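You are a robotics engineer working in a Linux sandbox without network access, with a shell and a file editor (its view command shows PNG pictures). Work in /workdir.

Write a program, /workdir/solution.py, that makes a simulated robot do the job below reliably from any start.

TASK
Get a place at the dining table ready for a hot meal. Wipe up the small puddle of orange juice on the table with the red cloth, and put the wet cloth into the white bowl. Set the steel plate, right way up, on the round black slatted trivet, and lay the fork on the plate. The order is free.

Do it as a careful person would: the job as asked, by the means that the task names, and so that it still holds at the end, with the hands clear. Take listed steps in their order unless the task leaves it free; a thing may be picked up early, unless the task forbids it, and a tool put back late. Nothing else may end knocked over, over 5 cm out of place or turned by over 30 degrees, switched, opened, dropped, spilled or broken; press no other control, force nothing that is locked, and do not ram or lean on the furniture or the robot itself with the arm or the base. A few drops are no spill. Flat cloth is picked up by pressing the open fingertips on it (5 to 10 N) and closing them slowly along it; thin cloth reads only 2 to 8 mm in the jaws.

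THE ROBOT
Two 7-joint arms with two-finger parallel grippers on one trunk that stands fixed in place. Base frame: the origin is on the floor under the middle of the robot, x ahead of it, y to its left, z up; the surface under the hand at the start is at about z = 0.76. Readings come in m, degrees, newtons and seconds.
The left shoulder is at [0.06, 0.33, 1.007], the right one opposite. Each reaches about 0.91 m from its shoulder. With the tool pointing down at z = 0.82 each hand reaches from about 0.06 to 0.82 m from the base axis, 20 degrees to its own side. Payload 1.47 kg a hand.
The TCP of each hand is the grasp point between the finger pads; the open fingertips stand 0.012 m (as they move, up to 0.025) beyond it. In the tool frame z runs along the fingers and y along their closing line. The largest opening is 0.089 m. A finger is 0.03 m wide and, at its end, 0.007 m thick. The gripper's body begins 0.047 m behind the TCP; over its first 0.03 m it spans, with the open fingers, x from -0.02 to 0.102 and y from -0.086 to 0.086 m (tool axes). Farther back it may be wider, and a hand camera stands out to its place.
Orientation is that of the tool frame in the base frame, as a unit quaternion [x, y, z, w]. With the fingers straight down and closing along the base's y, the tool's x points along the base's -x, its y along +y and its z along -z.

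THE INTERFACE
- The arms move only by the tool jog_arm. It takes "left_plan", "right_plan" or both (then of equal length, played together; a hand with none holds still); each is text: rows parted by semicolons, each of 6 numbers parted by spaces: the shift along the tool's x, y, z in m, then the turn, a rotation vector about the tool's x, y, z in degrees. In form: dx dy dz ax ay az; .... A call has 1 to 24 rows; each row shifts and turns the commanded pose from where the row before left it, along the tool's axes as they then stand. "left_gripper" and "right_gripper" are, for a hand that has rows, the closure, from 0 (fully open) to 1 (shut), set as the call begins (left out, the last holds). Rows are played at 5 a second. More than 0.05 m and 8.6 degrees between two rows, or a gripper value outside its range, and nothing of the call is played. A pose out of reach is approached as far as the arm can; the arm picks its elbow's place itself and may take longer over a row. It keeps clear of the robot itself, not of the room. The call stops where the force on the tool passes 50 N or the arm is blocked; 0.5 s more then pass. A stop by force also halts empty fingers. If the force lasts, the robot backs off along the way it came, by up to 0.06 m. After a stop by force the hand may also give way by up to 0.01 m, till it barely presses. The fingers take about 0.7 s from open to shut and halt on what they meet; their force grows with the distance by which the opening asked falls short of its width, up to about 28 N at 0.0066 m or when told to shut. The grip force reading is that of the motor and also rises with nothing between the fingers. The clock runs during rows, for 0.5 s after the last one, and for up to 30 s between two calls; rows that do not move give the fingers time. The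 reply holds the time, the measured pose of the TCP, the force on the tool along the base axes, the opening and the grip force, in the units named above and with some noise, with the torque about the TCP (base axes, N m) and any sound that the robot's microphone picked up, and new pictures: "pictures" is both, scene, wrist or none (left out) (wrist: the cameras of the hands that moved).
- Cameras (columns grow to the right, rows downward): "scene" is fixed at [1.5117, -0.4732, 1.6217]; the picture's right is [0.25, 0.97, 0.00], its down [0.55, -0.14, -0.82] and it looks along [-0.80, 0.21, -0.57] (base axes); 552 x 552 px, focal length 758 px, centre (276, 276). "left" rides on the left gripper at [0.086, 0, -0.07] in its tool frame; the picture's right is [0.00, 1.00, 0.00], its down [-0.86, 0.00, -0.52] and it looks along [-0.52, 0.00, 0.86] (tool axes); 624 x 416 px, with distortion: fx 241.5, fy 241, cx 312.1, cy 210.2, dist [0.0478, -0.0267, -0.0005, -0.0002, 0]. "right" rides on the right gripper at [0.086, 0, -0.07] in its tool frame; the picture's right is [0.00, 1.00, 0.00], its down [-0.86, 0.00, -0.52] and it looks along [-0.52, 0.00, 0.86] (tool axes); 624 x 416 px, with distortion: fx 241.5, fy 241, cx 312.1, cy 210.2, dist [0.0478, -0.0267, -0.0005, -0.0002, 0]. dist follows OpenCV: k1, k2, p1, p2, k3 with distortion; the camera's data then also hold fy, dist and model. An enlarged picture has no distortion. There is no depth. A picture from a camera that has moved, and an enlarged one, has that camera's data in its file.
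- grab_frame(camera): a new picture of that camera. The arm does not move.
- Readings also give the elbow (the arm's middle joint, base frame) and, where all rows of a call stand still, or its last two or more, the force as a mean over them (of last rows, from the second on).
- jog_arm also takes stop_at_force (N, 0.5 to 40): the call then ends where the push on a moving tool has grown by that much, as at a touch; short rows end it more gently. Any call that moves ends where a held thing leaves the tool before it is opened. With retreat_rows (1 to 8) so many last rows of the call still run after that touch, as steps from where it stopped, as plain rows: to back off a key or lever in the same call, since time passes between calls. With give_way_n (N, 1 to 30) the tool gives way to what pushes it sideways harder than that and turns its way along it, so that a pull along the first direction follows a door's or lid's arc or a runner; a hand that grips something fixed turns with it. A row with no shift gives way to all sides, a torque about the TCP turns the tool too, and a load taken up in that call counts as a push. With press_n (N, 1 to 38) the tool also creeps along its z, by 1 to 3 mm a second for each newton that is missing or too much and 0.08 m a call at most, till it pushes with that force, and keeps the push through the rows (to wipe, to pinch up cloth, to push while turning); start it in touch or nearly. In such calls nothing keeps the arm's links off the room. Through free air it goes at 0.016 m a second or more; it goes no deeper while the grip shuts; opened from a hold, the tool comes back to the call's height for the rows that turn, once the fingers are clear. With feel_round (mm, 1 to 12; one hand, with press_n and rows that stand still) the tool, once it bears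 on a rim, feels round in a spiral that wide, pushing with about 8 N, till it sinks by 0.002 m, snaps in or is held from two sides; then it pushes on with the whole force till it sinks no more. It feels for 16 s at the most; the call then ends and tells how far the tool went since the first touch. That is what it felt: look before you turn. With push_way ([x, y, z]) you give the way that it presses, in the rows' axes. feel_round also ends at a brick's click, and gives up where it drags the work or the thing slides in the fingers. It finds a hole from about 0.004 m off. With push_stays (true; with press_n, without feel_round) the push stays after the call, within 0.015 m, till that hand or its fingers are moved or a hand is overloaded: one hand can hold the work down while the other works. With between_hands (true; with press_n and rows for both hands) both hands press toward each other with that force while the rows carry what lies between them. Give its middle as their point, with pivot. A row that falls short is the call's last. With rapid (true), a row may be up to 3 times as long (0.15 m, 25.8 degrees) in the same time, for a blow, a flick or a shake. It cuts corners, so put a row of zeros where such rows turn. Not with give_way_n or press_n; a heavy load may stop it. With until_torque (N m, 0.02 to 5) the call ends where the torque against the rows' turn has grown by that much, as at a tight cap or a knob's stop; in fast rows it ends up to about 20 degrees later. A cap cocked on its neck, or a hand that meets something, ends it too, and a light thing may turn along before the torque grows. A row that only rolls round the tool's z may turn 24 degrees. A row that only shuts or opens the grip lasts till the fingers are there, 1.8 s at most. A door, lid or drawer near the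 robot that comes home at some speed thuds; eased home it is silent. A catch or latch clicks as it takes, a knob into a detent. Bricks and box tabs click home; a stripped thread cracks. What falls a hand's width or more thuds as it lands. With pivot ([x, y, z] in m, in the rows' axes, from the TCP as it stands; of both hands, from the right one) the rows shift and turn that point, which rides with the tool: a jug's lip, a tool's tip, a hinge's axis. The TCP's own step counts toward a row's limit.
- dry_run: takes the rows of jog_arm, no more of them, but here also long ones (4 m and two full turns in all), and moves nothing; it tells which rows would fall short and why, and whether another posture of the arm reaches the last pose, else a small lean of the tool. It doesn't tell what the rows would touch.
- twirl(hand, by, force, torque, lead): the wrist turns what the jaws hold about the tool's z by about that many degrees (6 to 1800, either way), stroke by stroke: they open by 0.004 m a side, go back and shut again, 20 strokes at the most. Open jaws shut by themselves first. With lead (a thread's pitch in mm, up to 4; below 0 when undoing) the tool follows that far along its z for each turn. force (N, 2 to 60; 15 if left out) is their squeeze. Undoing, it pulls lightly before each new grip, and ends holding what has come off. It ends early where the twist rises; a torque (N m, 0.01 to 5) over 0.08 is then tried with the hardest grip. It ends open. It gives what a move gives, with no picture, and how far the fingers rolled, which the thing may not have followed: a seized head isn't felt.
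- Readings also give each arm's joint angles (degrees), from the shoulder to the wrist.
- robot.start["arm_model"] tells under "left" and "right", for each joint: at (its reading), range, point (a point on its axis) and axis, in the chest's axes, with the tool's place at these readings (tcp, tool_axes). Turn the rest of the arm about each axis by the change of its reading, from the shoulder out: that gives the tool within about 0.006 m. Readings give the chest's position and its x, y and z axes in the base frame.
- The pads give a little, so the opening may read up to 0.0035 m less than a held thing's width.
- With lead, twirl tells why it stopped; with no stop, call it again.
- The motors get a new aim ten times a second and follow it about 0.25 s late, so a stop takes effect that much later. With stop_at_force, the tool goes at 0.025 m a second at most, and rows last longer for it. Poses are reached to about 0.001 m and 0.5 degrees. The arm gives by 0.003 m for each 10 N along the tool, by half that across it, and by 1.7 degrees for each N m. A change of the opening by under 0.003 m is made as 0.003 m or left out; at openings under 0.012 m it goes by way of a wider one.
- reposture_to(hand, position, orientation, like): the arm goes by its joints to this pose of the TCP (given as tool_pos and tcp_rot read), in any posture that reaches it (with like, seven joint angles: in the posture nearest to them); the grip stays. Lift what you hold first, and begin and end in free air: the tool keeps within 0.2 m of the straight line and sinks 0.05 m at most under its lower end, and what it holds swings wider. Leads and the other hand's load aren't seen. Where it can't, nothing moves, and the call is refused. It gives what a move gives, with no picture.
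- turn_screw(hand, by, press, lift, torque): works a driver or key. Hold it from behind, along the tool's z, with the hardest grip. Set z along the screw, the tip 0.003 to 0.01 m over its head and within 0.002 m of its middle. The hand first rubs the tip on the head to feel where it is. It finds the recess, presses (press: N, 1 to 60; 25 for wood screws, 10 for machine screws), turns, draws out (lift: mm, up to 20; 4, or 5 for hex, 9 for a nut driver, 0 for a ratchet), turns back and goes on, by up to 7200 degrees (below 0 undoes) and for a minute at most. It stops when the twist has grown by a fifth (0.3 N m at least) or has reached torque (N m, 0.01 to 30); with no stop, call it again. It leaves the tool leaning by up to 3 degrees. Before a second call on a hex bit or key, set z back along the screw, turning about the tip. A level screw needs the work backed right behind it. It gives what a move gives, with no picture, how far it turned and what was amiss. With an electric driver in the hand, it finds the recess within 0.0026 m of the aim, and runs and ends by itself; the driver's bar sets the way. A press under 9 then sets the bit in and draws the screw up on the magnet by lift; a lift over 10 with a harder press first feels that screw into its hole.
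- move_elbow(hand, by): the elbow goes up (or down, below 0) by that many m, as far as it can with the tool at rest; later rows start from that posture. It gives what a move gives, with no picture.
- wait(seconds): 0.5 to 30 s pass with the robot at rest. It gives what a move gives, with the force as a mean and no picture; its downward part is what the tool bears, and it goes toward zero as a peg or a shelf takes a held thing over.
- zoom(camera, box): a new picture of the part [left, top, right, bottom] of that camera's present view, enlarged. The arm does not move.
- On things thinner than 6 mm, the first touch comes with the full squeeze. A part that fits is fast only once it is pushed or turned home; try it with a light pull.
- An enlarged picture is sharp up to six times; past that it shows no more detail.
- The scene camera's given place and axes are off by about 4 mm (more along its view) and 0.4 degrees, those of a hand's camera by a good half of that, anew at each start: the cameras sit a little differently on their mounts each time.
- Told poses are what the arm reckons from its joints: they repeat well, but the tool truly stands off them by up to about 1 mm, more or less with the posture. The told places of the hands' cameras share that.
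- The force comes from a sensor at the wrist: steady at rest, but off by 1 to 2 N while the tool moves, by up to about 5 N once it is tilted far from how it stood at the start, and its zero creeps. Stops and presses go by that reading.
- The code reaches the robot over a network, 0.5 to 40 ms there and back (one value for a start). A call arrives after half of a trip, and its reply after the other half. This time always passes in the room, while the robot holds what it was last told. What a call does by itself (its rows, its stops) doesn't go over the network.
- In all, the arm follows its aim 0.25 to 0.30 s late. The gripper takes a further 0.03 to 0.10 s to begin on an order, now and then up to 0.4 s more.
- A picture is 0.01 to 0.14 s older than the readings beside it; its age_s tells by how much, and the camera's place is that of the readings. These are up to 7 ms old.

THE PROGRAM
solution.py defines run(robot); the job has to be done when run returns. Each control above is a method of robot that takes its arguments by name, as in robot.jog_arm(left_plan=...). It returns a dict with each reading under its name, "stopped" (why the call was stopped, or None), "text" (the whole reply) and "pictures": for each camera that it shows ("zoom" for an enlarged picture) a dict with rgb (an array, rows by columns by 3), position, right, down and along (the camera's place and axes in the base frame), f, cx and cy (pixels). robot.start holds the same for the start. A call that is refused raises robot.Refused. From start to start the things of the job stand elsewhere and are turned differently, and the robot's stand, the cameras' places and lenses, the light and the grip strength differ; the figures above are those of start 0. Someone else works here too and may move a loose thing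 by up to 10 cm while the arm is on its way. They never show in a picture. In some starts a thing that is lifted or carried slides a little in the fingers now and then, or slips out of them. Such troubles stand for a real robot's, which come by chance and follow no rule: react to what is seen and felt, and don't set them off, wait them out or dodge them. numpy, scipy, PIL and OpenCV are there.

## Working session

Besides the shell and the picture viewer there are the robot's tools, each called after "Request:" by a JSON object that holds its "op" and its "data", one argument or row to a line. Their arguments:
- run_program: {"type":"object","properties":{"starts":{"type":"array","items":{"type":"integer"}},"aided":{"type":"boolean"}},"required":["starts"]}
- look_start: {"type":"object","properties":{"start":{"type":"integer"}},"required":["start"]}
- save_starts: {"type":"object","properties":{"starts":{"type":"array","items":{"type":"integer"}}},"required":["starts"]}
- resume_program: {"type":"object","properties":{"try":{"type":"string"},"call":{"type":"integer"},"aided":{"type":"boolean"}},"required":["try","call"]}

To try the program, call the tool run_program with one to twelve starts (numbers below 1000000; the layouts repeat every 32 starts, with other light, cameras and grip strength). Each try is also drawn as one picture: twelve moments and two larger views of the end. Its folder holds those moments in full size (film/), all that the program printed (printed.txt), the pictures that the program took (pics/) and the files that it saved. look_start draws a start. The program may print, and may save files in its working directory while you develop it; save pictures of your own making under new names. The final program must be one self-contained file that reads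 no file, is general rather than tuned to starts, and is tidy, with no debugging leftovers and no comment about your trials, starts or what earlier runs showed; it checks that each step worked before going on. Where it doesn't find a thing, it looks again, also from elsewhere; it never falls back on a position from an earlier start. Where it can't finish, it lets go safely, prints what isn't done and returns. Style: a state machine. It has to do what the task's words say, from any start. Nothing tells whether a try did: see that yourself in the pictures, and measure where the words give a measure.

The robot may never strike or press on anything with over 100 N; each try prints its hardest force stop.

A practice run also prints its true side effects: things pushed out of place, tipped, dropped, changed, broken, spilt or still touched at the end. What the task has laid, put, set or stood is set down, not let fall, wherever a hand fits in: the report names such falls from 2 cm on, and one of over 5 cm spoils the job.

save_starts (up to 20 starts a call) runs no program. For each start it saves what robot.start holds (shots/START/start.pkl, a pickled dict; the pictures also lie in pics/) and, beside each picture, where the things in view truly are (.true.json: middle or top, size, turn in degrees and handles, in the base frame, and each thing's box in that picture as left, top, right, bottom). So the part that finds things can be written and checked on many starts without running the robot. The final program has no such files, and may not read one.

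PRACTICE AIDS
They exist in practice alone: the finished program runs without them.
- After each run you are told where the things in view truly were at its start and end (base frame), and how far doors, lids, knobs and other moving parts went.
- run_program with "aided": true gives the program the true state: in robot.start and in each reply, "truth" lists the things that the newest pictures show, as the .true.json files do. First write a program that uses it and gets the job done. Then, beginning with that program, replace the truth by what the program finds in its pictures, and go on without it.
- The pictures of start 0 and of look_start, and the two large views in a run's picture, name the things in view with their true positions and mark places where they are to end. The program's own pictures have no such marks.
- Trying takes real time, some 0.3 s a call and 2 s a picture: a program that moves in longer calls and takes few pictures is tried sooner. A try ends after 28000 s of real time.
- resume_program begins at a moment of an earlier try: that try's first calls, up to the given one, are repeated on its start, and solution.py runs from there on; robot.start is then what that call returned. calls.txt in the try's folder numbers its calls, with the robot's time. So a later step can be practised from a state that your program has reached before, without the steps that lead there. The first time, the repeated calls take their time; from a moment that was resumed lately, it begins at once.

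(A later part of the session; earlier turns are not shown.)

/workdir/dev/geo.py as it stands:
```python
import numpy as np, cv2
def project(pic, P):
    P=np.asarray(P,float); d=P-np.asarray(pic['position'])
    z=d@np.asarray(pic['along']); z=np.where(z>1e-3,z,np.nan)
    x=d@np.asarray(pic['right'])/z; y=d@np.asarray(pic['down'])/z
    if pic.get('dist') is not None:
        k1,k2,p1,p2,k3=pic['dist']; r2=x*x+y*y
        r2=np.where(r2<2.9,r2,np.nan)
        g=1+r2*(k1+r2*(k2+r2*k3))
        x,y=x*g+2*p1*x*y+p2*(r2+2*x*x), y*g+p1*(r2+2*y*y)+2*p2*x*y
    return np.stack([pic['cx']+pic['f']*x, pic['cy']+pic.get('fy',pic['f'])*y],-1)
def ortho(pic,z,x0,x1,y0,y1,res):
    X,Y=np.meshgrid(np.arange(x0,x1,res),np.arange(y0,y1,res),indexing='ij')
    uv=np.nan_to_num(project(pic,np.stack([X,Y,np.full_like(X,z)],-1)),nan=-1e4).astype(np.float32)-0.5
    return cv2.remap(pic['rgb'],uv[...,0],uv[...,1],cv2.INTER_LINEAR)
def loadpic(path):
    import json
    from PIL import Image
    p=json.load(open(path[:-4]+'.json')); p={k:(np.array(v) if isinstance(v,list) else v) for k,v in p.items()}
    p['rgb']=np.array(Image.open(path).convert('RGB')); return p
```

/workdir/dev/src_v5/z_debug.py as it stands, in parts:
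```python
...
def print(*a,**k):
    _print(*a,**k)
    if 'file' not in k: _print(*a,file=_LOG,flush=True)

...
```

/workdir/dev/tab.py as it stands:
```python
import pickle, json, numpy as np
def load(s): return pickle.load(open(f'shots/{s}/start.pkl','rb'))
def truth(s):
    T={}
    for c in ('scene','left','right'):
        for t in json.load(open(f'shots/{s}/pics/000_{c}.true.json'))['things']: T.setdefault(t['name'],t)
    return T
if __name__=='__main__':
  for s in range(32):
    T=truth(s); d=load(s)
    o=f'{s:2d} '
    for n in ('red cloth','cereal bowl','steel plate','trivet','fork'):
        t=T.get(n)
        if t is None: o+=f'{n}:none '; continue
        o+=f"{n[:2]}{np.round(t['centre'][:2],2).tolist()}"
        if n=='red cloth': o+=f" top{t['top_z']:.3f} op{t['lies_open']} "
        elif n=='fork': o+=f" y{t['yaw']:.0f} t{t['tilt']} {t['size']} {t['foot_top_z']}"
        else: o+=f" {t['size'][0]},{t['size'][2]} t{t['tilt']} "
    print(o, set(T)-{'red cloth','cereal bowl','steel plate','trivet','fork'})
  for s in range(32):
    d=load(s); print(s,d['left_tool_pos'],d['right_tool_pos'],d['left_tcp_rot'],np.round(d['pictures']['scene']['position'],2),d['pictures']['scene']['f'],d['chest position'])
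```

```bash
cd /workdir && cat src/g_plan.py src/z_debug.py
```

```text
# ---------------------------------------------------------------- choosing how to hold things

RIM_OPENING, RIM_GRIP = 0.030, 0.004
RIM_DEPTH = 0.027                       # how far the jaws reach over the plate's rim
PICK_SLOPE, CARRY_SLOPE, SET_SLOPE = 36, 11, 23
FORK_OPENING, CLOTH_OPENING = 0.035, 0.07
FORK_SPOTS = {-0.008: 0.0, -0.04: 1.5, -0.075: 4.0}     # on the handle, from the middle: their cost
FAR, AWKWARD = 0.72, 9.0                # a fork this far off and this costly to take is drawn near

RimHold = namedtuple("RimHold", "hand azimuth side")
ForkHold = namedtuple("ForkHold", "fork grasp")
ClothHold = namedtuple("ClothHold", "hang")     # how far the cloth may hang below the hand


def cheapest(options, extra_cost):
    """Of (cost, option) pairs, the one for which cost + extra_cost(option) is least."""
    best = np.inf, None
    for cost, option in sorted(options, key=lambda pair: pair[0]):
        if cost >= best[0]:
            break
        best = min(best, (cost + extra_cost(option), option), key=lambda pair: pair[0])
    return best


def choose(options, extra_cost, purpose):
    cost, option = cheapest(options, extra_cost)
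    if cost == np.inf:
        raise StepFailed(f"there is no clear way to {purpose}")
    return option


def risk(hand, poses, obstacles, opening, q=None):
    """A cost for passing near obstacles, joint limits or dead ends, and the posture at the end.

    Without a posture q to start from, the hand comes to the first pose from above.
    """
    q = hand.aloft(*poses[0])[1] if q is None else q
    postures = None if q is None else hand.follow(poses, q)
    if postures is None:
        return np.inf, None
    model, room = hand.model, 1.0
    gripper = np.vstack([finger_balls(opening), gripper_balls(opening)])
    robot = np.vstack([model.stand_balls(), hand.rig.other(hand).parked_balls])
    way = [model.forward(q)[:2] for q in postures]
    for q, (p, R) in zip(postures, way):
        arm = np.vstack([placed(CAMERA_BALLS, p, R), model.link_balls(q)])
        arm = arm[np.linalg.norm(arm[:, :3] - model.shoulder, axis=1) > 0.2]
        body = np.vstack([arm, placed(gripper, p, R)])
        apart = np.linalg.norm(body[:, None, :3] - robot[:, :3], axis=-1)
        room = min(room, obstacles.clearance(body), (apart - body[:, 3:] - robot[:, 3]).min(),
                   (arm[:, 2] - arm[:, 3]).min() - TABLE)
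    if room < 0:
        return np.inf, None
    margin = min(min(model.margin(q), 20 + hand.shoulder_room(q)) for q in postures)
    cost = 100 * max(0, 0.03 - room) + 0.1 * max(0, 28 - margin) + 4 * hand.dead_ends_near(way)
    return cost, postures[-1]


def with_tips_at(point, R, opening):
    """The pose in which the fingers' lowest edge is level with a point between their tips."""
    p = point - tip_reach(opening) * R[:, 2]
    return p + UP * (0.012 * abs(R[2, 0]) + (opening / 2 + 0.007) * abs(R[2, 1])), R


def rim_pose(centre, hold, slope, opening):
    """The pose that has the lower pad under the rim of a level plate, sloping down to it."""
    out, slope = heading(hold.azimuth), np.radians(slope)
    along = -out * np.cos(slope) - UP * np.sin(slope)
    upper = -out * np.sin(slope) + UP * np.cos(slope)
    p = (centre + out * PLATE.radius + along * (RIM_DEPTH - tip_reach(opening))
         + upper * (opening / 2 - 0.002))
    return p, tool_axes(along, hold.side * np.cross(UP, out))


def plate_approach(scene, hold):
    """Hovering, beside the rim, and astride it; the lower tip always stays off the table."""
    out = heading(hold.azimuth)
    height = scene.plate[2] + PLATE.radius * (scene.plate_slope @ out[:2])
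    too_low = max(0.0, TABLE + PLATE.height - height)
    centre = at(scene.plate, height + too_low) - out * (0.003 + too_low)
    astride = rim_pose(centre, hold, PICK_SLOPE, RIM_OPENING)
    beside = moved(astride, 0.04 * out)
    return moved(beside, 0.06 * UP), beside, astride


def plate_delivery(centre, target, hold):
    """Over the target at the plate's present height, set down on it, and drawn back."""
    down = rim_pose(at(target, TABLE + TRIVET.height + PLATE.height), hold, SET_SLOPE, RIM_GRIP)
    over = rim_pose(at(target, centre[2]), hold, CARRY_SLOPE, RIM_GRIP)
    return over, down, moved(down, -0.045 * down[1][:, 2])


def plate_carry_height(scene):
    tallest = scene.obstacles("plate", "chair").tallest(scene.plate, scene.trivet, PLATE.radius)
    return TABLE + tallest + 0.033 + PLATE.height


def plate_turns(hold):
    return [(0.012 * abs(by), hold._replace(azimuth=hold.azimuth + by))
            for by in range(-90, 91, 15)]


def plan_plate(scene):
    """Where on the rim to take the plate so that it can also be set down."""
    at_pick = at_place = scene.obstacles("plate", "trivet")
    if gap(scene.plate, scene.trivet) > TRIVET.radius + PLATE_FOOT:
        at_pick = scene.obstacles("plate")
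    lifted = at(scene.plate, plate_carry_height(scene))

    def cost(hold):
        poses = [*plate_approach(scene, hold), rim_pose(lifted, hold, CARRY_SLOPE, RIM_GRIP)]
        first, q = risk(hold.hand, poses, at_pick, RIM_OPENING)
        if q is None:
            return np.inf
        return first + cheapest(plate_turns(hold), lambda end: risk(
            hold.hand, plate_delivery(lifted, scene.trivet, end), at_place, RIM_GRIP, q)[0])[0]

    options = []
    for hand, azimuth, side in product(scene.rig.hands.values(), range(0, 360, 12), (1, -1)):
        own_side = heading(azimuth)[1] * hand.sign
        downhill = max(0.0, -scene.plate_slope @ heading(azimuth)[:2])
        options.append((15 * gap(hand.model.shoulder, scene.plate) - own_side + 10 * downhill,
                        RimHold(hand, azimuth, side)))
    return choose(options, cost, "take the plate")


def fork_axes(fork):
    return turn(UP, fork.angle) @ turn((0, -1, 0), fork.pitch)


def carrying(grasp, start, end):
    """The pose that takes a fork, grasped where it lay at the start, to another place."""
    swing = fork_axes(end) @ fork_axes(start).T
    return moved(turned(grasp, start.centre, swing), end.centre - start.centre)


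def fork_grasp(fork, hold):
    """The pose with the open fingertips on both sides of the handle."""
    spot, pitch, roll, flip = hold
    along, across, up = fork_axes(fork).T
    R = turn(along, roll) @ turn(across, pitch) @ tool_axes(-up, flip * along)
    p, _ = with_tips_at(np.zeros(3), fork_axes(fork).T @ R, FORK_OPENING)
    return fork.centre + fork_axes(fork) @ p + spot * along, R


def fork_lift(scene, fork):
    """The fork's way, low over the table, to a place higher than the plate's rim."""
    high = scene.plate[2] + 0.02
    if gap(fork.centre, scene.plate) < PLATE.radius + FORK_HALF and fork.centre[2] > TABLE:
        return [fork._replace(centre=at(fork.centre, max(high, fork.centre[2] + 0.02)), pitch=0)]
    away = unit(at(fork.centre - scene.plate, 0.0))
    beside = scene.plate + (PLATE.radius + FORK_HALF + 0.02) * away
    others = scene.obstacles("plate", "trivet", "fork", "chair")
    low = TABLE + 0.014 + others.tallest(fork.centre, beside, 0.05)
    places = at(fork.centre, low), at(beside, low), at(beside, max(low, high))
    return [fork._replace(centre=place) for place in places]


def fork_delivery(scene, fork, by):
    """The fork over the plate, turned by an angle, and on it with its tines dipped."""
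    angle = fork.angle + by
    middle = scene.plate - 0.013 * heading(angle)
    return (fork._replace(centre=middle + 0.02 * UP, angle=angle, pitch=0),
            fork._replace(centre=middle - 0.017 * UP, angle=angle, pitch=-9))


def fork_turns():
    return [(0.004 * abs(by), by) for by in range(-180, 181, 15)]


def plan_fork(scene):
    """The cost, and the hand with its hold, to take the fork and lay it on the plate."""
    fork, at_place = scene.fork, scene.obstacles("fork", "plate", "trivet")
    beside_plate = gap(fork.centre, scene.plate) > PLATE.radius + 0.06
    at_pick = scene.obstacles("fork") if beside_plate else at_place
    lift = fork_lift(scene, fork)

    def cost(option):
        hand, grasp = option[0], fork_grasp(fork, option[1])
        poses = [moved(grasp, 0.07 * UP), grasp] + [carrying(grasp, fork, f) for f in lift]
        first, q = risk(hand, poses, at_pick, FORK_OPENING)
        if q is None:
            return np.inf
        return first + cheapest(fork_turns(), lambda by: risk(
            hand, [carrying(grasp, fork, f) for f in fork_delivery(scene, fork, by)],
            at_place, 0.02, q)[0])[0]

    holds = product(FORK_SPOTS, (0, 12, -12, 24, -24, 34, -34, 44, -44),
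                    (0, 7, -7, 13, -13, 22, -22, 32, -32), (1, -1))
    options = [(FORK_SPOTS[hold[0]] + (hold[1] / 30) ** 2 + (hold[2] / 12) ** 4, (hand, hold))
               for hold, hand in product(holds, scene.rig.hands.values())]
    return cheapest(options, cost)


def plan_drag(scene):
    """The hand, and its poses: over a far fork, with the shut fingertips on it, and drawn back.

    Where the reach allows, the tips' lower edge comes down just beyond the fork, as a rake.
    """
    fork, obstacles, options = scene.fork, scene.obstacles("fork"), []
    for hand, spot, lean, rake in product(scene.rig.hands.values(), np.linspace(-0.09, 0.09, 13),
                                          (30, 44, 54), (0.008, 0.0)):
        point = fork.centre + spot * heading(fork.angle)
        out = hand.outward(point)
        point = point + (rake + 0.015 * np.cos(np.radians(lean))) * out
        press = with_tips_at(point, hand.leaning(point, lean), 0.0)
        options.append(((spot / 0.04) ** 2 + (lean / 40) ** 2 - 600 * rake,
                        (hand, [moved(press, 0.06 * UP), press, moved(press, -0.09 * out)])))
    return choose(options, lambda option: risk(*option, obstacles, 0.0)[0], "reach the fork")


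def plan_cloth(scene, hand):
    """The pose that presses the open fingertips on the cloth, as near its middle as may be."""
    grid, cloth = scene.grid, scene.cloth
    depth = ndimage.distance_transform_edt(grid.mask(cloth.points)) * grid.cell
    inner = grid.place(np.argwhere(depth >= min(0.03, depth.max())))
    in_bowl = scene.bowl is not None and gap(cloth.centre, scene.bowl) < BOWL.radius + 0.03
    obstacles = scene.obstacles("cloth", *["bowl"] * in_bowl)
    middle, options = (scene.bowl if in_bowl else cloth.centre)[:2], []
    for nearer, lean in product((0.0, 0.03, 0.06, 0.09), (0, 15, 28, 36, 44, 52)):
        aim = middle - nearer * hand.outward(cloth.centre)[:2]
        point = at(inner[np.argmin(np.linalg.norm(inner - aim, axis=1))], TABLE)
        options.append(((nearer / 0.04) ** 2 + (lean / 30) ** 2,
                        with_tips_at(point, hand.leaning(point, lean), CLOTH_OPENING)))
    return choose(options, lambda grasp: risk(
        hand, [moved(grasp, 0.1 * UP), grasp], obstacles, CLOTH_OPENING)[0], "take the cloth")


def plan_wipe(scene, hand, hang):
    """From above the table beside the puddle, down, and to and fro across it."""
    puddle, obstacles = scene.puddle, scene.obstacles("cloth")
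    centre, options = at(puddle.centre, TABLE + 0.005), []
    for by, lean in product(range(0, 360, 45), (10, 22, 34, 44)):
        along = heading(bearing(hand.outward(centre)) + by)
        across = np.cross(UP, along)
        length, width = (np.abs((puddle.points - puddle.centre) @ way[:2]).max()
                         for way in (along, across))
        strokes = [(-1, 0), (1, 0), (1, 1), (-1, 1), (-1, -1), (1, -1), (1, 0), (-1, 0)]
        poses = [with_tips_at(centre + along * a * (length + 0.025) + across * b * 0.7 * width,
                              hand.leaning(centre, lean), 0.0) for a, b in strokes]
        options.append((abs(by - 180) / 200 + (lean / 30) ** 2,
                        [moved(poses[0], hang * UP), *poses]))
    return choose(options, lambda poses: risk(hand, poses, obstacles, 0.01, hand.joints)[0],
                  "wipe the puddle")


def plan_stow(scene, hand, hang):
    """With the cloth hanging over the bowl, and with the fingertips down in it."""
    obstacles, options = scene.obstacles("cloth", "bowl"), []
    for lean in (0, 10, 20, 30):
        down = with_tips_at(scene.bowl - 0.03 * UP, hand.leaning(scene.bowl, lean), 0.0)
        options.append(((lean / 15) ** 2, (moved(down, (hang + 0.03) * UP), down)))
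    return choose(options, lambda poses: risk(hand, poses, obstacles, 0.04, hand.joints)[0],
                  "reach the bowl")


_LOG=open('log.txt','w')
_print=print
def print(*a,**k):
    _print(*a,**k)
    if 'file' not in k: _print(*a,file=_LOG,flush=True)

def debug(*items):
    out=[]
    for i in items:
        if isinstance(i,Hand): out.append(f"{np.round(i.pose[0],4)} w{i.opening:.4f} F{np.round(i.reading('ft_force'),1)} g{i.reading('finger_force')} m{i.model.margin(i.joints):.0f} q{np.degrees(i.joints[:3]).round()}")
        elif isinstance(i,float): out.append(f"{i:.4f}")
        else: out.append(str(i))
    print("   .",*out,file=_LOG,flush=True)
np.set_printoptions(precision=3,suppress=True)

def report(job):
    s=job.scene
    debug('plate',s.plate,'trivet',s.trivet,'bowl',s.bowl,'fork',s.fork and (s.fork.centre,round(s.fork.angle)),'cloth',s.cloth and (s.cloth.centre,round(s.cloth.area,4)),'puddle',s.puddle and (s.puddle.centre,round(s.puddle.area,5)),'dry',s.table_dry,'in',s.cloth_in_bowl)


import pickle
_BALLS=[]
_view=Rig.view
def _logged_view(self,picture,camera):
    v=_view(self,picture,camera); _BALLS.append((camera,v.balls)); pickle.dump(_BALLS,open('balls.pkl','wb')); return v
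Rig.view=_logged_view
```

```bash
cd /workdir && cat src/b_vision.py src/c_outline.py
```

```text
# ---------------------------------------------------------------- pictures

class View:
    """A picture with its camera's data and the parts of the robot that may hide things."""

    def __init__(self, picture, camera, robot_balls):
        self.data, self.camera = picture, camera
        self.balls, self.discs = robot_balls, []
        self.position = np.array(picture["position"], float)
        self.axes = np.array([picture["right"], picture["down"], picture["along"]], float)
        self.rgb = np.asarray(picture["rgb"])[..., :3].astype(np.float32)
        points = Grid(*WORK_AREA, 0.008).points(TABLE)
        colours = self.sample(points)[self.sees(points)]
        if len(colours) < 30:
            colours = self.rgb.reshape(-1, 3)
        level = colours.min(axis=1)
        white = np.median(colours[level >= np.percentile(level, 60)], axis=0)
        self.rgb /= white + 1e-3
        self.trust = 0.4 if white.min() > 250 else 1.0      # overexposure hides pale things

    def project(self, points):
        """Pixel coordinates; points behind or far beside the camera come out negative."""
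        c = self.data
        local = (np.asarray(points, float) - self.position) @ self.axes.T
        depth = np.maximum(local[..., 2], 1e-6)
        x, y = local[..., 0] / depth, local[..., 1] / depth
        outside = x * x + y * y > 2.6
        x, y = np.where(outside, 0.0, x), np.where(outside, 0.0, y)
        if c.get("dist") is not None:
            k1, k2, p1, p2, k3 = c["dist"]
            r2 = x * x + y * y
            gain = 1 + r2 * (k1 + r2 * (k2 + r2 * k3))
            x, y = (x * gain + 2 * p1 * x * y + p2 * (r2 + 2 * x * x),
                    y * gain + 2 * p2 * x * y + p1 * (r2 + 2 * y * y))
        pixels = np.stack([c["cx"] + c["f"] * x, c["cy"] + c.get("fy", c["f"]) * y], axis=-1)
        return np.where(outside[..., None], -100.0, pixels)

    def sees(self, points):
        """Which points lie in the picture, with no part of the robot in front of them."""
        pixels = self.project(points)
        size = np.array(self.rgb.shape[1::-1])
        seen = ((pixels > 2) & (pixels < size - 2)).all(axis=-1)
        rays = np.asarray(points, float) - self.position
        lengths = np.linalg.norm(rays, axis=-1)
        for ball in self.balls:
            to_ball = ball[:3] - self.position
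            tangent = to_ball @ to_ball - (1.08 * ball[3]) ** 2
            if tangent > 0:
                along = rays @ to_ball / lengths
                seen &= (along < np.sqrt(tangent)) | (along > lengths)
        for centre, radius in self.discs:
            crossing = self.position + rays * (centre[2] - self.position[2]) / rays[..., 2:]
            seen &= np.linalg.norm(crossing - centre, axis=-1) > radius
        return seen

    def past(self, centre, radius):
        """The same view, minding that a level disc hides what is behind it."""
        view = copy.copy(self)
        view.discs = self.discs + [(centre, radius)]
        return view

    def sample(self, points, blur=0.0):
        """Colours at a 2-D array of points, scaled so that the table top is about 1."""
        rgb = cv2.GaussianBlur(self.rgb, (0, 0), blur) if blur > 0.5 else self.rgb
        pixels = (self.project(points) - 0.5).astype(np.float32)
        return cv2.remap(rgb, pixels[..., 0], pixels[..., 1], cv2.INTER_LINEAR,
                         borderMode=cv2.BORDER_REPLICATE)

    def edges(self, blur):
        """The picture's slopes of brightness, as two channels."""
        level = cv2.GaussianBlur(np.log(self.rgb.mean(axis=-1) + 0.1), (0, 0), blur)
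        return np.dstack(np.gradient(level)[::-1]) * blur

    def pixel_size(self, point):
        return float(np.linalg.norm(point - self.position)) / self.data["f"]

    def from_above(self, grid, z):
        """The picture laid out on a level plane: its colours, and which cells are seen."""
        points = grid.points(z)
        middle = points[grid.shape[0] // 2, grid.shape[1] // 2]
        rgb = self.sample(points, 0.4 * grid.cell / self.pixel_size(middle))
        coarse = self.sees(points[::3, ::3]).astype(np.uint8)
        seen = cv2.resize(coarse, grid.shape[::-1], interpolation=cv2.INTER_NEAREST)
        return rgb, cv2.erode(seen, np.ones((3, 3), np.uint8)) > 0


class Grid:
    """Square cells over a part of the table; rows run along x and columns along y."""

    def __init__(self, low, high, cell):
        self.low, self.cell = np.array(low, float), cell
        self.shape = tuple(int(n) for n in np.ceil((np.array(high) - self.low) / cell))

    @classmethod
    def around(cls, point, reach, cell):
        return cls(np.array(point[:2]) - reach, np.array(point[:2]) + reach, cell)

    def place(self, cells):
        return self.low + np.asarray(cells) * self.cell

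    def cells(self, points):
        cells = np.round((np.asarray(points)[:, :2] - self.low) / self.cell).astype(int)
        return np.clip(cells, 0, np.array(self.shape) - 1)

    def mask(self, points):
        mask = np.zeros(self.shape, bool)
        mask[tuple(self.cells(points).T)] = True
        return mask

    def points(self, z):
        xy = self.place(np.moveaxis(np.indices(self.shape), 0, -1))
        return np.dstack([xy, np.full(self.shape, z)])

    def distance(self, point):
        return np.linalg.norm(self.points(0.0)[..., :2] - point[:2], axis=-1)

    def disc(self, radius):
        n = 2 * max(1, int(round(radius / self.cell))) + 1
        return cv2.getStructuringElement(cv2.MORPH_ELLIPSE, (n, n))

    def grow(self, mask, by):
        return cv2.dilate(mask.astype(np.uint8), self.disc(by)) > 0

    def shrink(self, mask, by):
        return cv2.erode(mask.astype(np.uint8), self.disc(by)) > 0


def is_table(rgb):
    level = rgb.mean(axis=-1)
    return (level > 0.55) & (np.ptp(rgb, axis=-1) < 0.17 * level)


def is_red(rgb):
    r, g, b = np.moveaxis(rgb, -1, 0)
    return (r > 1.55 * g + 0.02) & (r > 1.55 * b + 0.02) & (g - b < 0.3 * (r - b))


def is_orange(rgb):
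    r, g, b = np.moveaxis(rgb, -1, 0)
    return (r > 0.6) & (r - b > 0.2 * r) & (g - b > 0.25 * (r - b)) & (g - b < 0.75 * (r - b))


def patches(mask, grid, least_area):
    """The connected parts of a mask that are at least this large, each as a mask."""
    count, labels, stats, _ = cv2.connectedComponentsWithStats(mask.astype(np.uint8))
    return [labels == i for i in range(1, count)
            if stats[i, cv2.CC_STAT_AREA] * grid.cell ** 2 >= least_area]


def share(mask, within):
    return float((mask & within).sum()) / max(int(within.sum()), 1)


# ---------------------------------------------------------------- finding round things

def summed(image, kernel):
    return signal.fftconvolve(image, kernel, mode="same")


def rim_evidence(rgb, seen, thing, cell):
    """For each cell: how much of a circle round it is an edge, and how much of it is seen."""
    level = cv2.GaussianBlur(np.log(rgb.mean(axis=-1) + 0.1), (0, 0), 0.8)
    slope = np.gradient(level, axis=0) + 1j * np.gradient(level, axis=1)
    edges = seen * slope ** 2 / (np.abs(slope) ** 2 + thing.contrast ** 2)
    n = int(thing.radius / cell) + 3
    spokes = np.add.outer(np.arange(-n, n + 1), 1j * np.arange(-n, n + 1))
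    ring = np.exp(-0.5 * (np.abs(spokes) - thing.radius / cell) ** 2)
    ring /= ring.sum()
    match = summed(edges, ring * np.exp(-2j * np.angle(spokes))).real
    return match, summed(seen.astype(float), ring)


def face_evidence(rgb, seen, thing, grid):
    """For each cell: how well the disc round it has the thing's shade."""
    level = rgb.mean(axis=-1)
    if thing is TRIVET:
        fits = (level < 0.45) & ~is_red(rgb)
    else:
        fits = (level > (0.6 if thing is BOWL else 0.36)) | is_red(rgb)
    disc = grid.disc(0.9 * thing.radius).astype(float)
    return summed(1.0 * (fits & seen), disc) / (summed(1.0 * seen, disc) + 0.02 * disc.sum())


def find_round(views, thing, lift=0.0, others=(), near=None, reach=0.14):
    """Where the views agree on a rim of the thing's size and height: (its centre, a score)."""
    z = TABLE + lift + thing.height
    grid = Grid(*WORK_AREA, 0.003) if near is None else Grid.around(near, reach + 0.13, 0.003)
    votes, weight = np.zeros(grid.shape), np.full(grid.shape, 0.3)
    for view in views:
        rgb, seen = view.from_above(grid, z)
        match, visible = rim_evidence(rgb, seen & ~grid.grow(is_red(rgb), 0.003), thing, grid.cell)
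        vote = match * np.clip(face_evidence(rgb, seen, thing, grid) / 0.7, 0, 1)
        votes += view.trust * (0.8 * ndimage.maximum_filter(vote, size=5) + 0.2 * vote)
        weight += view.trust * visible
    score = votes / weight
    for centre, radius in others:
        score[grid.distance(centre) < radius + 0.3 * thing.radius] = 0
    if near is not None:
        score[grid.distance(near) > reach] = 0
    best = np.unravel_index(np.argmax(score), grid.shape)
    return at(grid.place(best), z), float(score[best])


# ---------------------------------------------------------------- finding cloth and puddle

Patch = namedtuple("Patch", "centre points area")


def as_patch(mask, grid):
    points = grid.place(np.argwhere(mask))
    return Patch(points.mean(axis=0), points, len(points) * grid.cell ** 2)


def find_cloth(view, grid):
    """The largest red patch that lies on the table, or None."""
    rgb, seen = view.from_above(grid, TABLE + 0.012)
    red = grid.shrink(grid.grow(is_red(rgb) & seen, 0.005), 0.005)
    table, found = is_table(rgb), []
    for mask in patches(red, grid, 0.003):
        border = grid.grow(mask, 0.035) & ~grid.grow(mask, 0.015)
        if share(table, border & seen) > 0.5 and share(seen, border) > 0.35:
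            found.append((as_patch(mask, grid), share(seen, border)))
    return max(found, key=lambda f: f[0].area, default=None)


def find_juice(view, grid, least_area):
    """The smooth orange patches that have bare table round them."""
    rgb, seen = view.from_above(grid, TABLE)
    orange = is_orange(rgb) & seen
    table, found = is_table(rgb), []
    for mask in patches(grid.shrink(grid.grow(orange, 0.006), 0.006), grid, least_area):
        mask = ndimage.binary_fill_holes(mask)
        patch = as_patch(mask, grid)
        border = grid.grow(mask, 0.025) & ~grid.grow(mask, 0.010) & seen
        smooth = share(rgb[..., 0] > 0.6, mask) > 0.95
        if patch.area < 0.008 and smooth and share(table, border) > 0.7:
            found.append(patch)
    return found


def find_puddle(views):
    """The patch of juice that most views show, two at least; or None."""
    grid = Grid(*WORK_AREA, 0.002)
    found = [find_juice(view, grid, 0.0005) for view in views]
    rated = [(sum(any(gap(patch.centre, other.centre) < 0.03 for other in each) for each in found),
              patch.area, patch) for patch in sum(found, [])]
    return max((r for r in rated if r[0] >= 2), key=lambda r: r[:2], default=[None])[-1]


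# ---------------------------------------------------------------- fitting outlines

def outline_match(view, outlines, blur):
    """For chains of points: how much of each lies along edges, and how much is in view."""
    seen = view.sees(outlines[0])
    seen = (seen[1:] & seen[:-1]) / (len(seen) - 1.0)
    slopes = view.edges(max(0.8, blur / view.pixel_size(outlines[0, 0])))
    pixels = view.project(outlines) - 0.5
    middles = (0.5 * (pixels[:, 1:] + pixels[:, :-1])).astype(np.float32)
    links = np.diff(pixels[..., 0] + 1j * pixels[..., 1], axis=1)
    slope = cv2.remap(slopes, middles[..., 0], middles[..., 1], cv2.INTER_LINEAR)
    slope = (slope[..., 0] + 1j * slope[..., 1]) * np.conj(links) / (np.abs(links) + 1e-9)
    return (-(slope ** 2).real / (np.abs(slope) ** 2 + 0.03 ** 2)) @ seen, seen.sum()


def fit_outline(view, outline, trials, jitter):
    """Starting from trial parameters, those at which `outline` best meets edges, and a score."""
    random = np.random.default_rng(0)
    for blur in (0.0025, 0.0018, 0.0012, 0.0008):
        votes, seen = outline_match(view, outline(trials), blur)
        order = np.argsort(-votes)
        best, score = trials[order[0]], votes[order[0]] / (0.1 + seen)
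        trials = np.repeat(trials[order[:20]], 50, axis=0)
        trials[1:] += jitter * random.normal(size=trials[1:].shape)
        jitter = 0.5 * jitter
    return best, float(score)


def scattered(middle, spread, count):
    """Trial parameters round the middle ones, which come first."""
    offsets = np.random.default_rng(0).uniform(-1, 1, (count - 1, len(middle)))
    return np.vstack([middle, middle + spread * offsets])


def circle(radius, slope=(0.0, 0.0)):
    points = radius * np.array([heading(angle) for angle in range(0, 361, 5)])
    points[:, 2] = points[:, :2] @ slope
    return points


def consensus(views, outline, trials, jitter):
    """The mean of what each view fits, and of its score.

    The cameras disagree by some millimetres, so each is fitted alone.  Clear, near and
    steep views count most.
    """
    fits, weights = [np.r_[trials[0], 0.0]], [1e-6]
    first = outline(trials[:1])[0]
    for view in views:
        seen, ray = view.sees(first).mean(), first.mean(axis=0) - view.position
        if seen > 0.3:
            fits.append(np.r_[fit_outline(view, outline, trials, jitter)])
            weights.append((fits[-1][-1] * seen * unit(ray)[2] / (0.4 + np.linalg.norm(ray))) ** 2)
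    mean = np.average(fits, axis=0, weights=weights)
    return mean[:-1], mean[-1]


def fit_rim(views, centre, rim):
    """The centre of a rim near the given one."""
    spread = np.array([0.018, 0.018, 0.0])
    return consensus(views, lambda centres: centres[:, None] + rim,
                     scattered(centre, spread, 1500), spread / 9)[0]


def settle_plate(views, rough, trivet):
    """The centre and slope of the plate's rim: on the table, on the trivet, or tipped on both."""
    if trivet is None or gap(rough, trivet) > 0.25:
        return at(rough, TABLE + PLATE.height), np.zeros(2)
    grid = Grid.around(rough, 0.06, 0.002)
    places = grid.points(0.0).reshape(-1, 3)[:, :2]
    toward = trivet[:2] - places
    apart = np.linalg.norm(toward, axis=1) + 1e-6
    tipped = TRIVET.height / (np.maximum(apart, 0.07) - TRIVET.radius + PLATE_FOOT)
    rests = (((apart < 0.11) * TRIVET.height, 0.0 * apart, (apart < 0.11) | (apart > 0.15)),
             (tipped * PLATE_FOOT, tipped, (apart > 0.07) & (apart < 0.17)))
    rim, fits = circle(PLATE.radius), []
    for lift, tilt, possible in rests:
        centres = np.column_stack([places, TABLE + PLATE.height + lift])
        slopes = (tilt / apart)[:, None] * toward
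        rims = centres[:, None] + rim + (slopes @ rim[:, :2].T)[..., None] * UP
        votes = [outline_match(view, rims, 0.002)[0].reshape(grid.shape) for view in views]
        total = sum(0.8 * ndimage.maximum_filter(v, size=7) + 0.2 * v for v in votes)
        best = np.argmax(total.ravel() * possible)
        fits.append((total.flat[best] * possible[best], centres[best], slopes[best]))
    return max(fits, key=lambda fit: fit[0])[1:]


def fit_held_plate(views, centre, out):
    """The centre that a held plate would have if it were level, and how far its far side hangs."""
    rim = circle(PLATE.radius)
    beyond = PLATE.radius - rim @ out

    def outlines(trials):
        tilt = np.radians(trials[:, 3:])[..., None]
        sag = (1 - np.cos(tilt)) * out - np.sin(tilt) * UP
        return trials[:, None, :3] + rim + beyond[:, None] * sag

    trials = scattered(np.r_[centre, 8.0], np.array([0.03, 0.03, 0.003, 20.0]), 8000)
    best, score = consensus(views, outlines, trials, np.array([0.003, 0.003, 0.001, 1.5]))
    return best[:3], best[3], score
```

```bash
cd /workdir && ls runs | tail -15; d=$(ls -d runs/033_start339); ls $d $d/pics $d/film; sed -n 40,62p $d/calls.txt | cut -c1-400; cat $d/printed.txt | head -30; cat runs/033_start333/printed.txt
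```

```text
032_start29
032_start31
032_start9
033_start332
033_start333
033_start334
033_start335
033_start336
033_start337
033_start338
033_start339
033_start340
033_start341
033_start342
033_start343
runs/033_start339:
calls.txt
film
film.png
pics
printed.txt
solution.py

runs/033_start339/film:
00_0s.png
01_27s.png
02_55s.png
03_85s.png
04_161s.png
05_213s.png
06_264s.png
07_301s.png
08_353s.png
09_406s.png
10_443s.png
11_486s.png

runs/033_start339/pics:
000_left.json
000_left.png
000_right.json
000_right.png
000_scene.json
000_scene.png
006_right.json
006_right.png
007_left.json
007_left.png
008_scene.json
008_scene.png
009_zoom.json
009_zoom.png
013_right.json
013_right.png
014_left.json
014_left.png
015_scene.json
015_scene.png
023_right.json
023_right.png
024_left.json
024_left.png
025_scene.json
025_scene.png
027_right.json
027_right.png
028_left.json
028_left.png
029_scene.json
029_scene.png
031_right.json
031_right.png
032_left.json
032_left.png
033_scene.json
033_scene.png
043_right.json
043_right.png
044_left.json
044_left.png
045_scene.json
045_scene.png
046_zoom.json
046_zoom.png
047_zoom.json
047_zoom.png
048_zoom.json
048_zoom.png
049_zoom.json
049_zoom.png
053_left.json
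053_left.png
054_zoom.json
054_zoom.png
056_left.json
056_left.png
066_right.json
066_right.png
067_left.json
067_left.png
068_scene.json
068_scene.png
077_right.json
077_right.png
078_left.json
078_left.png
079_scene.json
079_scene.png
080_zoom.json
080_zoom.png
081_zoom.json
081_zoom.png
082_zoom.json
082_zoom.png
083_zoom.json
083_zoom.png
084_right.json
084_right.png
085_left.json
085_left.png
086_scene.json
086_scene.png
087_zoom.json
087_zoom.png
088_zoom.json
088_zoom.png
089_zoom.json
089_zoom.png
090_zoom.json
090_zoom.png
091_right.json
091_right.png
092_left.json
092_left.png
093_scene.json
093_scene.png
094_zoom.json
094_zoom.png
095_zoom.json
095_zoom.png
096_zoom.json
096_zoom.png
097_zoom.json
097_zoom.png
098_right.json
098_right.png
099_left.json
099_left.png
100_scene.json
100_scene.png
101_zoom.json
101_zoom.png
102_zoom.json
102_zoom.png
103_zoom.json
103_zoom.png
104_zoom.json
104_zoom.png
108_left.json
108_left.png
109_zoom.json
109_zoom.png
114_right.json
114_right.png
115_left.json
115_left.png
116_scene.json
116_scene.png
117_zoom.json
117_zoom.png
118_zoom.json
118_zoom.png
119_zoom.json
119_zoom.png
120_zoom.json
120_zoom.png
124_left.json
124_left.png
125_zoom.json
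125_zoom.png
130_right.json
130_right.png
131_left.json
131_left.png
132_scene.json
132_scene.png
133_zoom.json
133_zoom.png
134_zoom.json
134_zoom.png
135_zoom.json
135_zoom.png
136_zoom.json
136_zoom.png
139_left.json
139_left.png
140_zoom.json
140_zoom.png
145_right.json
145_right.png
146_left.json
146_left.png
147_scene.json
147_scene.png
148_zoom.json
148_zoom.png
149_zoom.json
149_zoom.png
150_zoom.json
150_zoom.png
151_zoom.json
151_zoom.png
154_right.json
154_right.png
160_right.json
160_right.png
161_left.json
161_left.png
162_scene.json
162_scene.png
163_zoom.json
163_zoom.png
164_zoom.json
164_zoom.png
165_zoom.json
165_zoom.png
166_zoom.json
166_zoom.png
169_right.json
169_right.png
175_right.json
175_right.png
176_left.json
176_left.png
177_scene.json
177_scene.png
178_zoom.json
178_zoom.png
179_zoom.json
179_zoom.png
180_zoom.json
180_zoom.png
181_zoom.json
181_zoom.png
184_right.json
184_right.png
190_right.json
190_right.png
191_left.json
191_left.png
192_scene.json
192_scene.png
193_zoom.json
193_zoom.png
194_zoom.json
194_zoom.png
195_zoom.json
195_zoom.png
196_zoom.json
196_zoom.png
199_right.json
199_right.png
205_right.json
205_right.png
206_left.json
206_left.png
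207_scene.json
207_scene.png
208_zoom.json
208_zoom.png
209_zoom.json
209_zoom.png
210_zoom.json
210_zoom.png
211_zoom.json
211_zoom.png
214_right.json
214_right.png
220_right.json
220_right.png
221_left.json
221_left.png
222_scene.json
222_scene.png
223_zoom.json
223_zoom.png
224_zoom.json
224_zoom.png
225_zoom.json
225_zoom.png
226_zoom.json
226_zoom.png
229_right.json
229_right.png
234_right.json
234_right.png
235_left.json
235_left.png
236_scene.json
236_scene.png
237_zoom.json
237_zoom.png
238_zoom.json
238_zoom.png
239_zoom.json
239_zoom.png
240_zoom.json
240_zoom.png
243_right.json
243_right.png
248_right.json
248_right.png
249_left.json
249_left.png
250_scene.json
250_scene.png
251_zoom.json
251_zoom.png
252_zoom.json
252_zoom.png
253_zoom.json
253_zoom.png
254_zoom.json
254_zoom.png
257_right.json
257_right.png
263_right.json
263_right.png
264_left.json
264_left.png
265_scene.json
265_scene.png
266_zoom.json
266_zoom.png
267_zoom.json
267_zoom.png
268_zoom.json
268_zoom.png
269_zoom.json
269_zoom.png
270_right.json
270_right.png
271_left.json
271_left.png
272_scene.json
272_scene.png
273_zoom.json
273_zoom.png
274_zoom.json
274_zoom.png
275_zoom.json
275_zoom.png
276_zoom.json
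276_zoom.png
277_right.json
277_right.png
278_left.json
278_left.png
279_scene.json
279_scene.png
280_zoom.json
280_zoom.png
281_zoom.json
281_zoom.png
282_zoom.json
282_zoom.png
283_zoom.json
283_zoom.png
284_right.json
284_right.png
285_left.json
285_left.png
286_scene.json
286_scene.png
287_zoom.json
287_zoom.png
288_zoom.json
288_zoom.png
289_zoom.json
289_zoom.png
290_zoom.json
290_zoom.png
291_right.json
291_right.png
292_left.json
292_left.png
293_scene.json
293_scene.png
294_zoom.json
294_zoom.png
295_zoom.json
295_zoom.png
296_zoom.json
296_zoom.png
297_zoom.json
297_zoom.png
300_left.json
300_left.png
301_zoom.json
301_zoom.png
306_right.json
306_right.png
307_left.json
307_left.png
308_scene.json
308_scene.png
309_zoom.json
309_zoom.png
310_zoom.json
310_zoom.png
311_zoom.json
311_zoom.png
312_zoom.json
312_zoom.png
315_left.json
315_left.png
316_zoom.json
316_zoom.png
321_right.json
321_right.png
322_left.json
322_left.png
323_scene.json
323_scene.png
324_zoom.json
324_zoom.png
325_zoom.json
325_zoom.png
326_zoom.json
326_zoom.png
327_zoom.json
327_zoom.png
330_left.json
330_left.png
331_zoom.json
331_zoom.png
336_right.json
336_right.png
337_left.json
337_left.png
338_scene.json
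338_scene.png
339_zoom.json
339_zoom.png
340_zoom.json
340_zoom.png
341_zoom.json
341_zoom.png
342_zoom.json
342_zoom.png
345_left.json
345_left.png
346_zoom.json
346_zoom.png
351_right.json
351_right.png
352_left.json
352_left.png
353_scene.json
353_scene.png
354_zoom.json
354_zoom.png
355_zoom.json
355_zoom.png
356_zoom.json
356_zoom.png
357_zoom.json
357_zoom.png
360_right.json
360_right.png
365_right.json
365_right.png
366_left.json
366_left.png
367_scene.json
367_scene.png
368_zoom.json
368_zoom.png
369_zoom.json
369_zoom.png
370_zoom.json
370_zoom.png
371_zoom.json
371_zoom.png
374_right.json
374_right.png
379_right.json
379_right.png
380_left.json
380_left.png
381_scene.json
381_scene.png
382_zoom.json
382_zoom.png
383_zoom.json
383_zoom.png
384_zoom.json
384_zoom.png
385_zoom.json
385_zoom.png
388_right.json
388_right.png
393_right.json
393_right.png
394_left.json
394_left.png
395_scene.json
395_scene.png
396_zoom.json
396_zoom.png
397_zoom.json
397_zoom.png
398_zoom.json
398_zoom.png
399_zoom.json
399_zoom.png
402_right.json
402_right.png
407_right.json
407_right.png
408_left.json
408_left.png
409_scene.json
409_scene.png
410_zoom.json
410_zoom.png
411_zoom.json
411_zoom.png
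412_zoom.json
412_zoom.png
413_zoom.json
413_zoom.png
416_right.json
416_right.png
421_right.json
421_right.png
422_left.json
422_left.png
423_scene.json
423_scene.png
424_zoom.json
424_zoom.png
425_zoom.json
425_zoom.png
426_zoom.json
426_zoom.png
427_zoom.json
427_zoom.png
430_right.json
430_right.png
435_right.json
435_right.png
436_left.json
436_left.png
437_scene.json
437_scene.png
438_zoom.json
438_zoom.png
439_zoom.json
439_zoom.png
440_zoom.json
440_zoom.png
441_zoom.json
441_zoom.png
444_right.json
444_right.png
449_right.json
449_right.png
450_left.json
450_left.png
451_scene.json
451_scene.png
452_zoom.json
452_zoom.png
453_zoom.json
453_zoom.png
454_zoom.json
454_zoom.png
455_zoom.json
455_zoom.png
458_right.json
458_right.png
463_right.json
463_right.png
464_left.json
464_left.png
465_scene.json
465_scene.png
466_zoom.json
466_zoom.png
467_zoom.json
467_zoom.png
468_zoom.json
468_zoom.png
469_zoom.json
469_zoom.png
40 43.8 s zoom
41 43.8 s zoom
42 43.8 s zoom
43 44.6 s zoom
44 47.5 s reposture_to
45 48.9 s jog_arm
46 48.9 s grab_frame
47 48.9 s zoom
48 52.0 s jog_arm
49 52.0 s grab_frame
50 53.0 s jog_arm
51 54.9 s jog_arm
52 56.3 s jog_arm
53 57.4 s jog_arm
54 58.8 s jog_arm
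55 61.4 s jog_arm
56 64.2 s jog_arm
57 64.2 s grab_frame
58 64.2 s grab_frame
59 64.2 s grab_frame
60 67.2 s jog_arm
61 68.5 s jog_arm
62 69.9 s jog_arm
   0.0 s  survey
   7.7 s  take_plate
  24.4 s  set_plate
  36.9 s  survey
  43.7 s  take_fork
  61.4 s  lay_fork
          the plate is no longer where it was
  64.2 s  let_go
  69.9 s  survey
  77.3 s  take_plate
          there is no clear way to take the plate
  77.3 s  let_go
  77.3 s  survey
  77.3 s  take_plate
          there is no clear way to take the plate
  77.3 s  let_go
  77.3 s  survey
  77.3 s  take_plate
          there is no clear way to take the plate
  77.3 s  let_go
  77.3 s  survey
  77.3 s  take_fork
          there is no clear way to take the fork
  90.8 s  let_go
  90.8 s  survey
 110.9 s  take_fork
          there is no clear way to take the fork
 116.9 s  let_go
 116.9 s  survey
 136.1 s  take_fork
   0.0 s  survey
   7.4 s  take_plate
  28.1 s  set_plate
  40.6 s  survey
  48.8 s  take_fork
  71.7 s  lay_fork
  81.7 s  survey
  87.3 s  take_plate
 108.6 s  set_plate
 117.4 s  survey
 125.4 s  take_cloth
 146.2 s  wipe
 163.9 s  stow_cloth
 173.7 s  survey
 183.6 s  finish
The place is ready.
```

```bash
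cd /workdir && cat dev/mont.py dev/common.py; d=runs/033_start339/pics; python3 dev/mont.py 3 0.9 $d/053_left.png $d/054_zoom.png $d/056_left.png $d/066_right.png $d/067_left.png $d/068_scene.png
```

```text
import sys, numpy as np
from PIL import Image, ImageDraw
def mont(files,out,cols=2,scale=1.0):
    ims=[Image.open(f).convert('RGB') if isinstance(f,str) else Image.fromarray(f) for f in files]
    ims=[i.resize((int(i.width*scale),int(i.height*scale)),Image.LANCZOS) for i in ims]
    W=max(i.width for i in ims); H=max(i.height for i in ims)
    M=Image.new('RGB',(W*cols,H*((len(ims)+cols-1)//cols)))
    for k,i in enumerate(ims):
        if isinstance(files[k],str): ImageDraw.Draw(i).text((2,2),files[k].split('/')[1][:16]+' '+files[k].split('/')[-1][:-4],fill=(0,255,0))
        M.paste(i,(k%cols*W,k//cols*H))
    M.save(out)
if __name__=='__main__':
    mont(sys.argv[3:],'dev/m.png',int(sys.argv[1]),float(sys.argv[2]))
import sys, glob, os, time; sys.path.insert(0,'/workdir/dev')
from tab import load, truth
from mont import mont
from geo import loadpic
for f in sorted(glob.glob('/workdir/src/[a-h]*.py')): exec(compile(open(f).read(),f,'exec'))
def debug(*a): pass
np.set_printoptions(precision=3,suppress=True,linewidth=200)
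STARTS=sorted(int(s) for s in os.listdir('/workdir/shots'))
def start_views(d):
    K={h:Kinematics(d,h) for h in SIDES}; V={}
    for cam in ('scene','right','left'):
        B=[]
        for h in SIDES:
            p=np.array(d[h+'_tool_pos']); R=Rot.from_quat(d[h+'_tcp_rot']).as_matrix(); w=d[h+'_gripper_width']
            B+=[placed(finger_balls(w),p,R),placed(gripper_balls(w),p,R),K[h].stand_balls()]
            if h!=cam: B+=[placed(CAMERA_BALLS,p,R),K[h].link_balls(np.radians(d[h+'_joint angles']))]
        V[cam]=View(d['pictures'][cam],cam,np.vstack(B))
    return V
def u8(rgb,seen=None):
    o=np.clip(rgb*190,0,255).astype(np.uint8)
    if seen is not None: o[~seen]=(o[~seen]*0.6+np.array([0,0,100])).astype(np.uint8)
    return o
def run_views(d):
    import pickle
    fs=[f for f in sorted(glob.glob(d+'/pics/*.png'),key=lambda f:int(os.path.basename(f).split('_')[0])) if not os.path.basename(f).startswith('000')]
    B=pickle.load(open(d+'/balls.pkl','rb')) if os.path.exists(d+'/balls.pkl') else [('right',np.zeros((0,4)))]*len(fs)
    return {int(os.path.basename(f).split('_')[0]):(lambda f=f,b=b:View(loadpic(f),*b)) for f,b in zip(fs,B)}
```

View /workdir/dev/m.png

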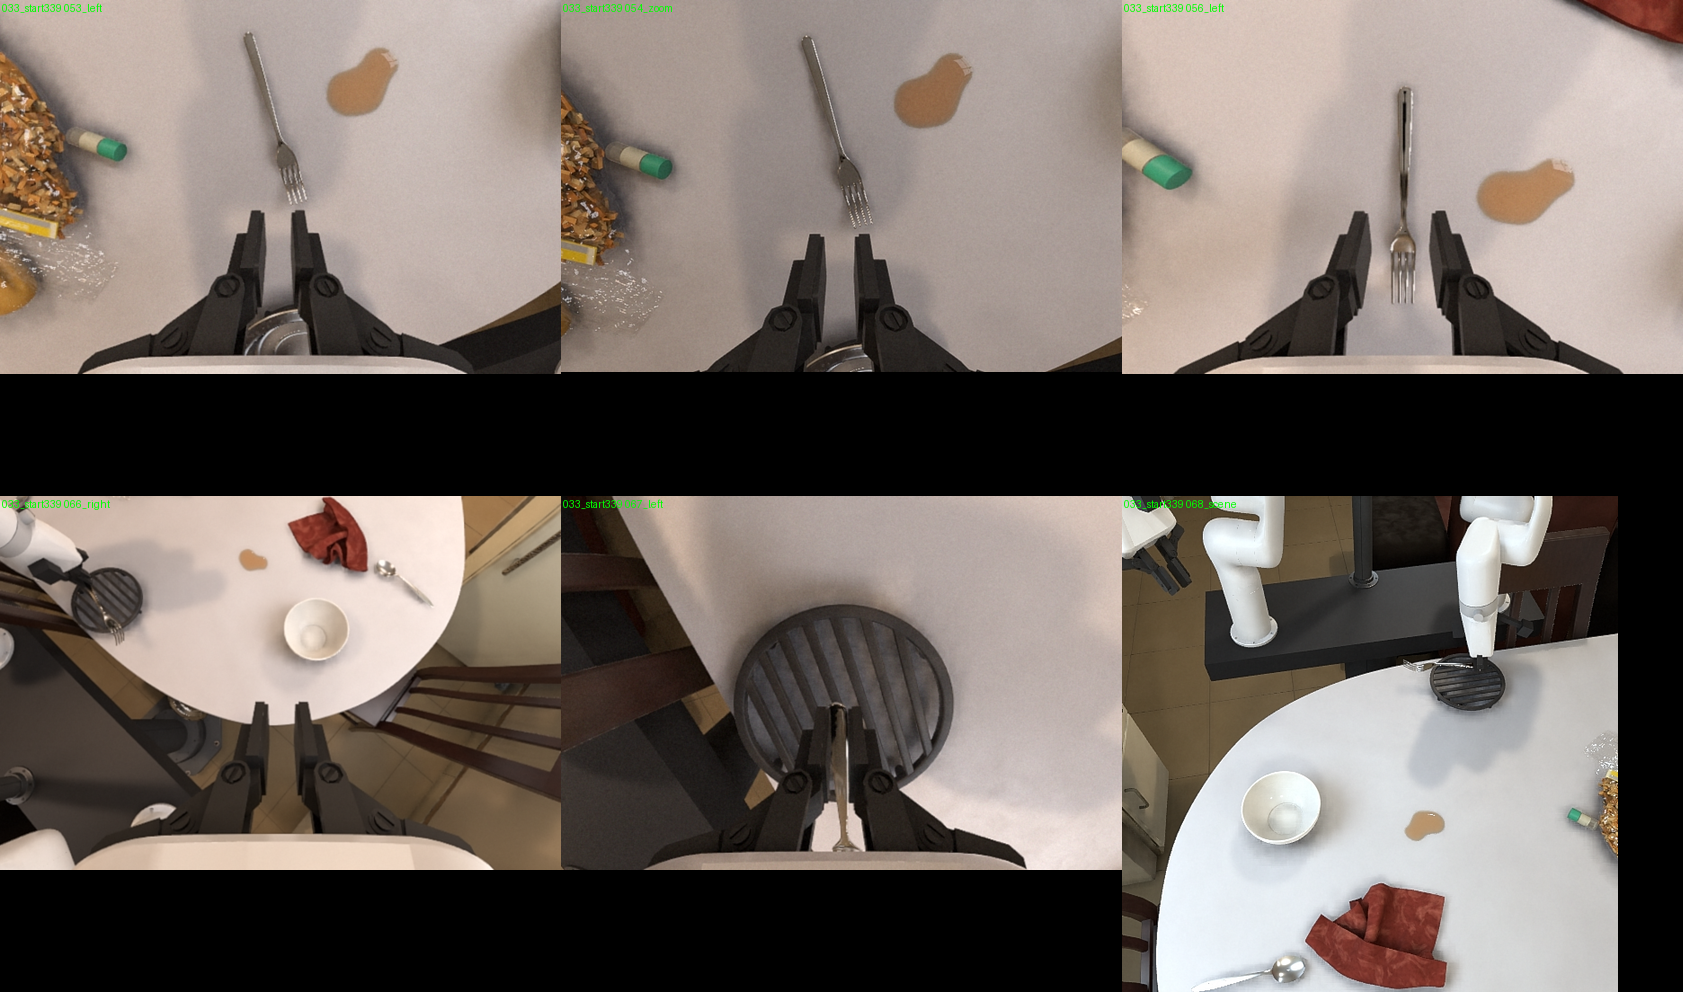

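```bash
cd /workdir && cat dev/build.sh dev/final.sh; cat > solution.py <<'E'
import numpy as np
def run(robot):
    s=robot.start
    print(s['time'],s['left_tool_pos'],s['left_gripper_width'],s['left_ft_force'],s['left_ft_torque'])
    for c in ('left','right','scene'):
        r=robot.grab_frame(camera=c)
        for t in r.get('truth',[]):
            if any(k in str(t.get('name')) for k in ('fork','plate','trivet')): print(c,t)
E
```

```text
cd /workdir; cat src/*.py > solution.py
cd /workdir
cat src/[a-h]_*.py | grep -vE '^\s*(debug|report)\(' > solution.py
python3 - <<'PY'
import re
s=open('/workdir/solution.py').read()
s=re.sub(r'\n+(# -{20,})', r'\n\n\n\1', s)
open('/workdir/solution.py','w').write(s.rstrip('\n')+'\n')
PY
awk 'length>100{print FILENAME": "FNR": "length": "$0}' solution.py
python3 -c "import solution" && rm -rf __pycache__
python3 -m pyflakes solution.py 2>/dev/null
wc -l solution.py
```

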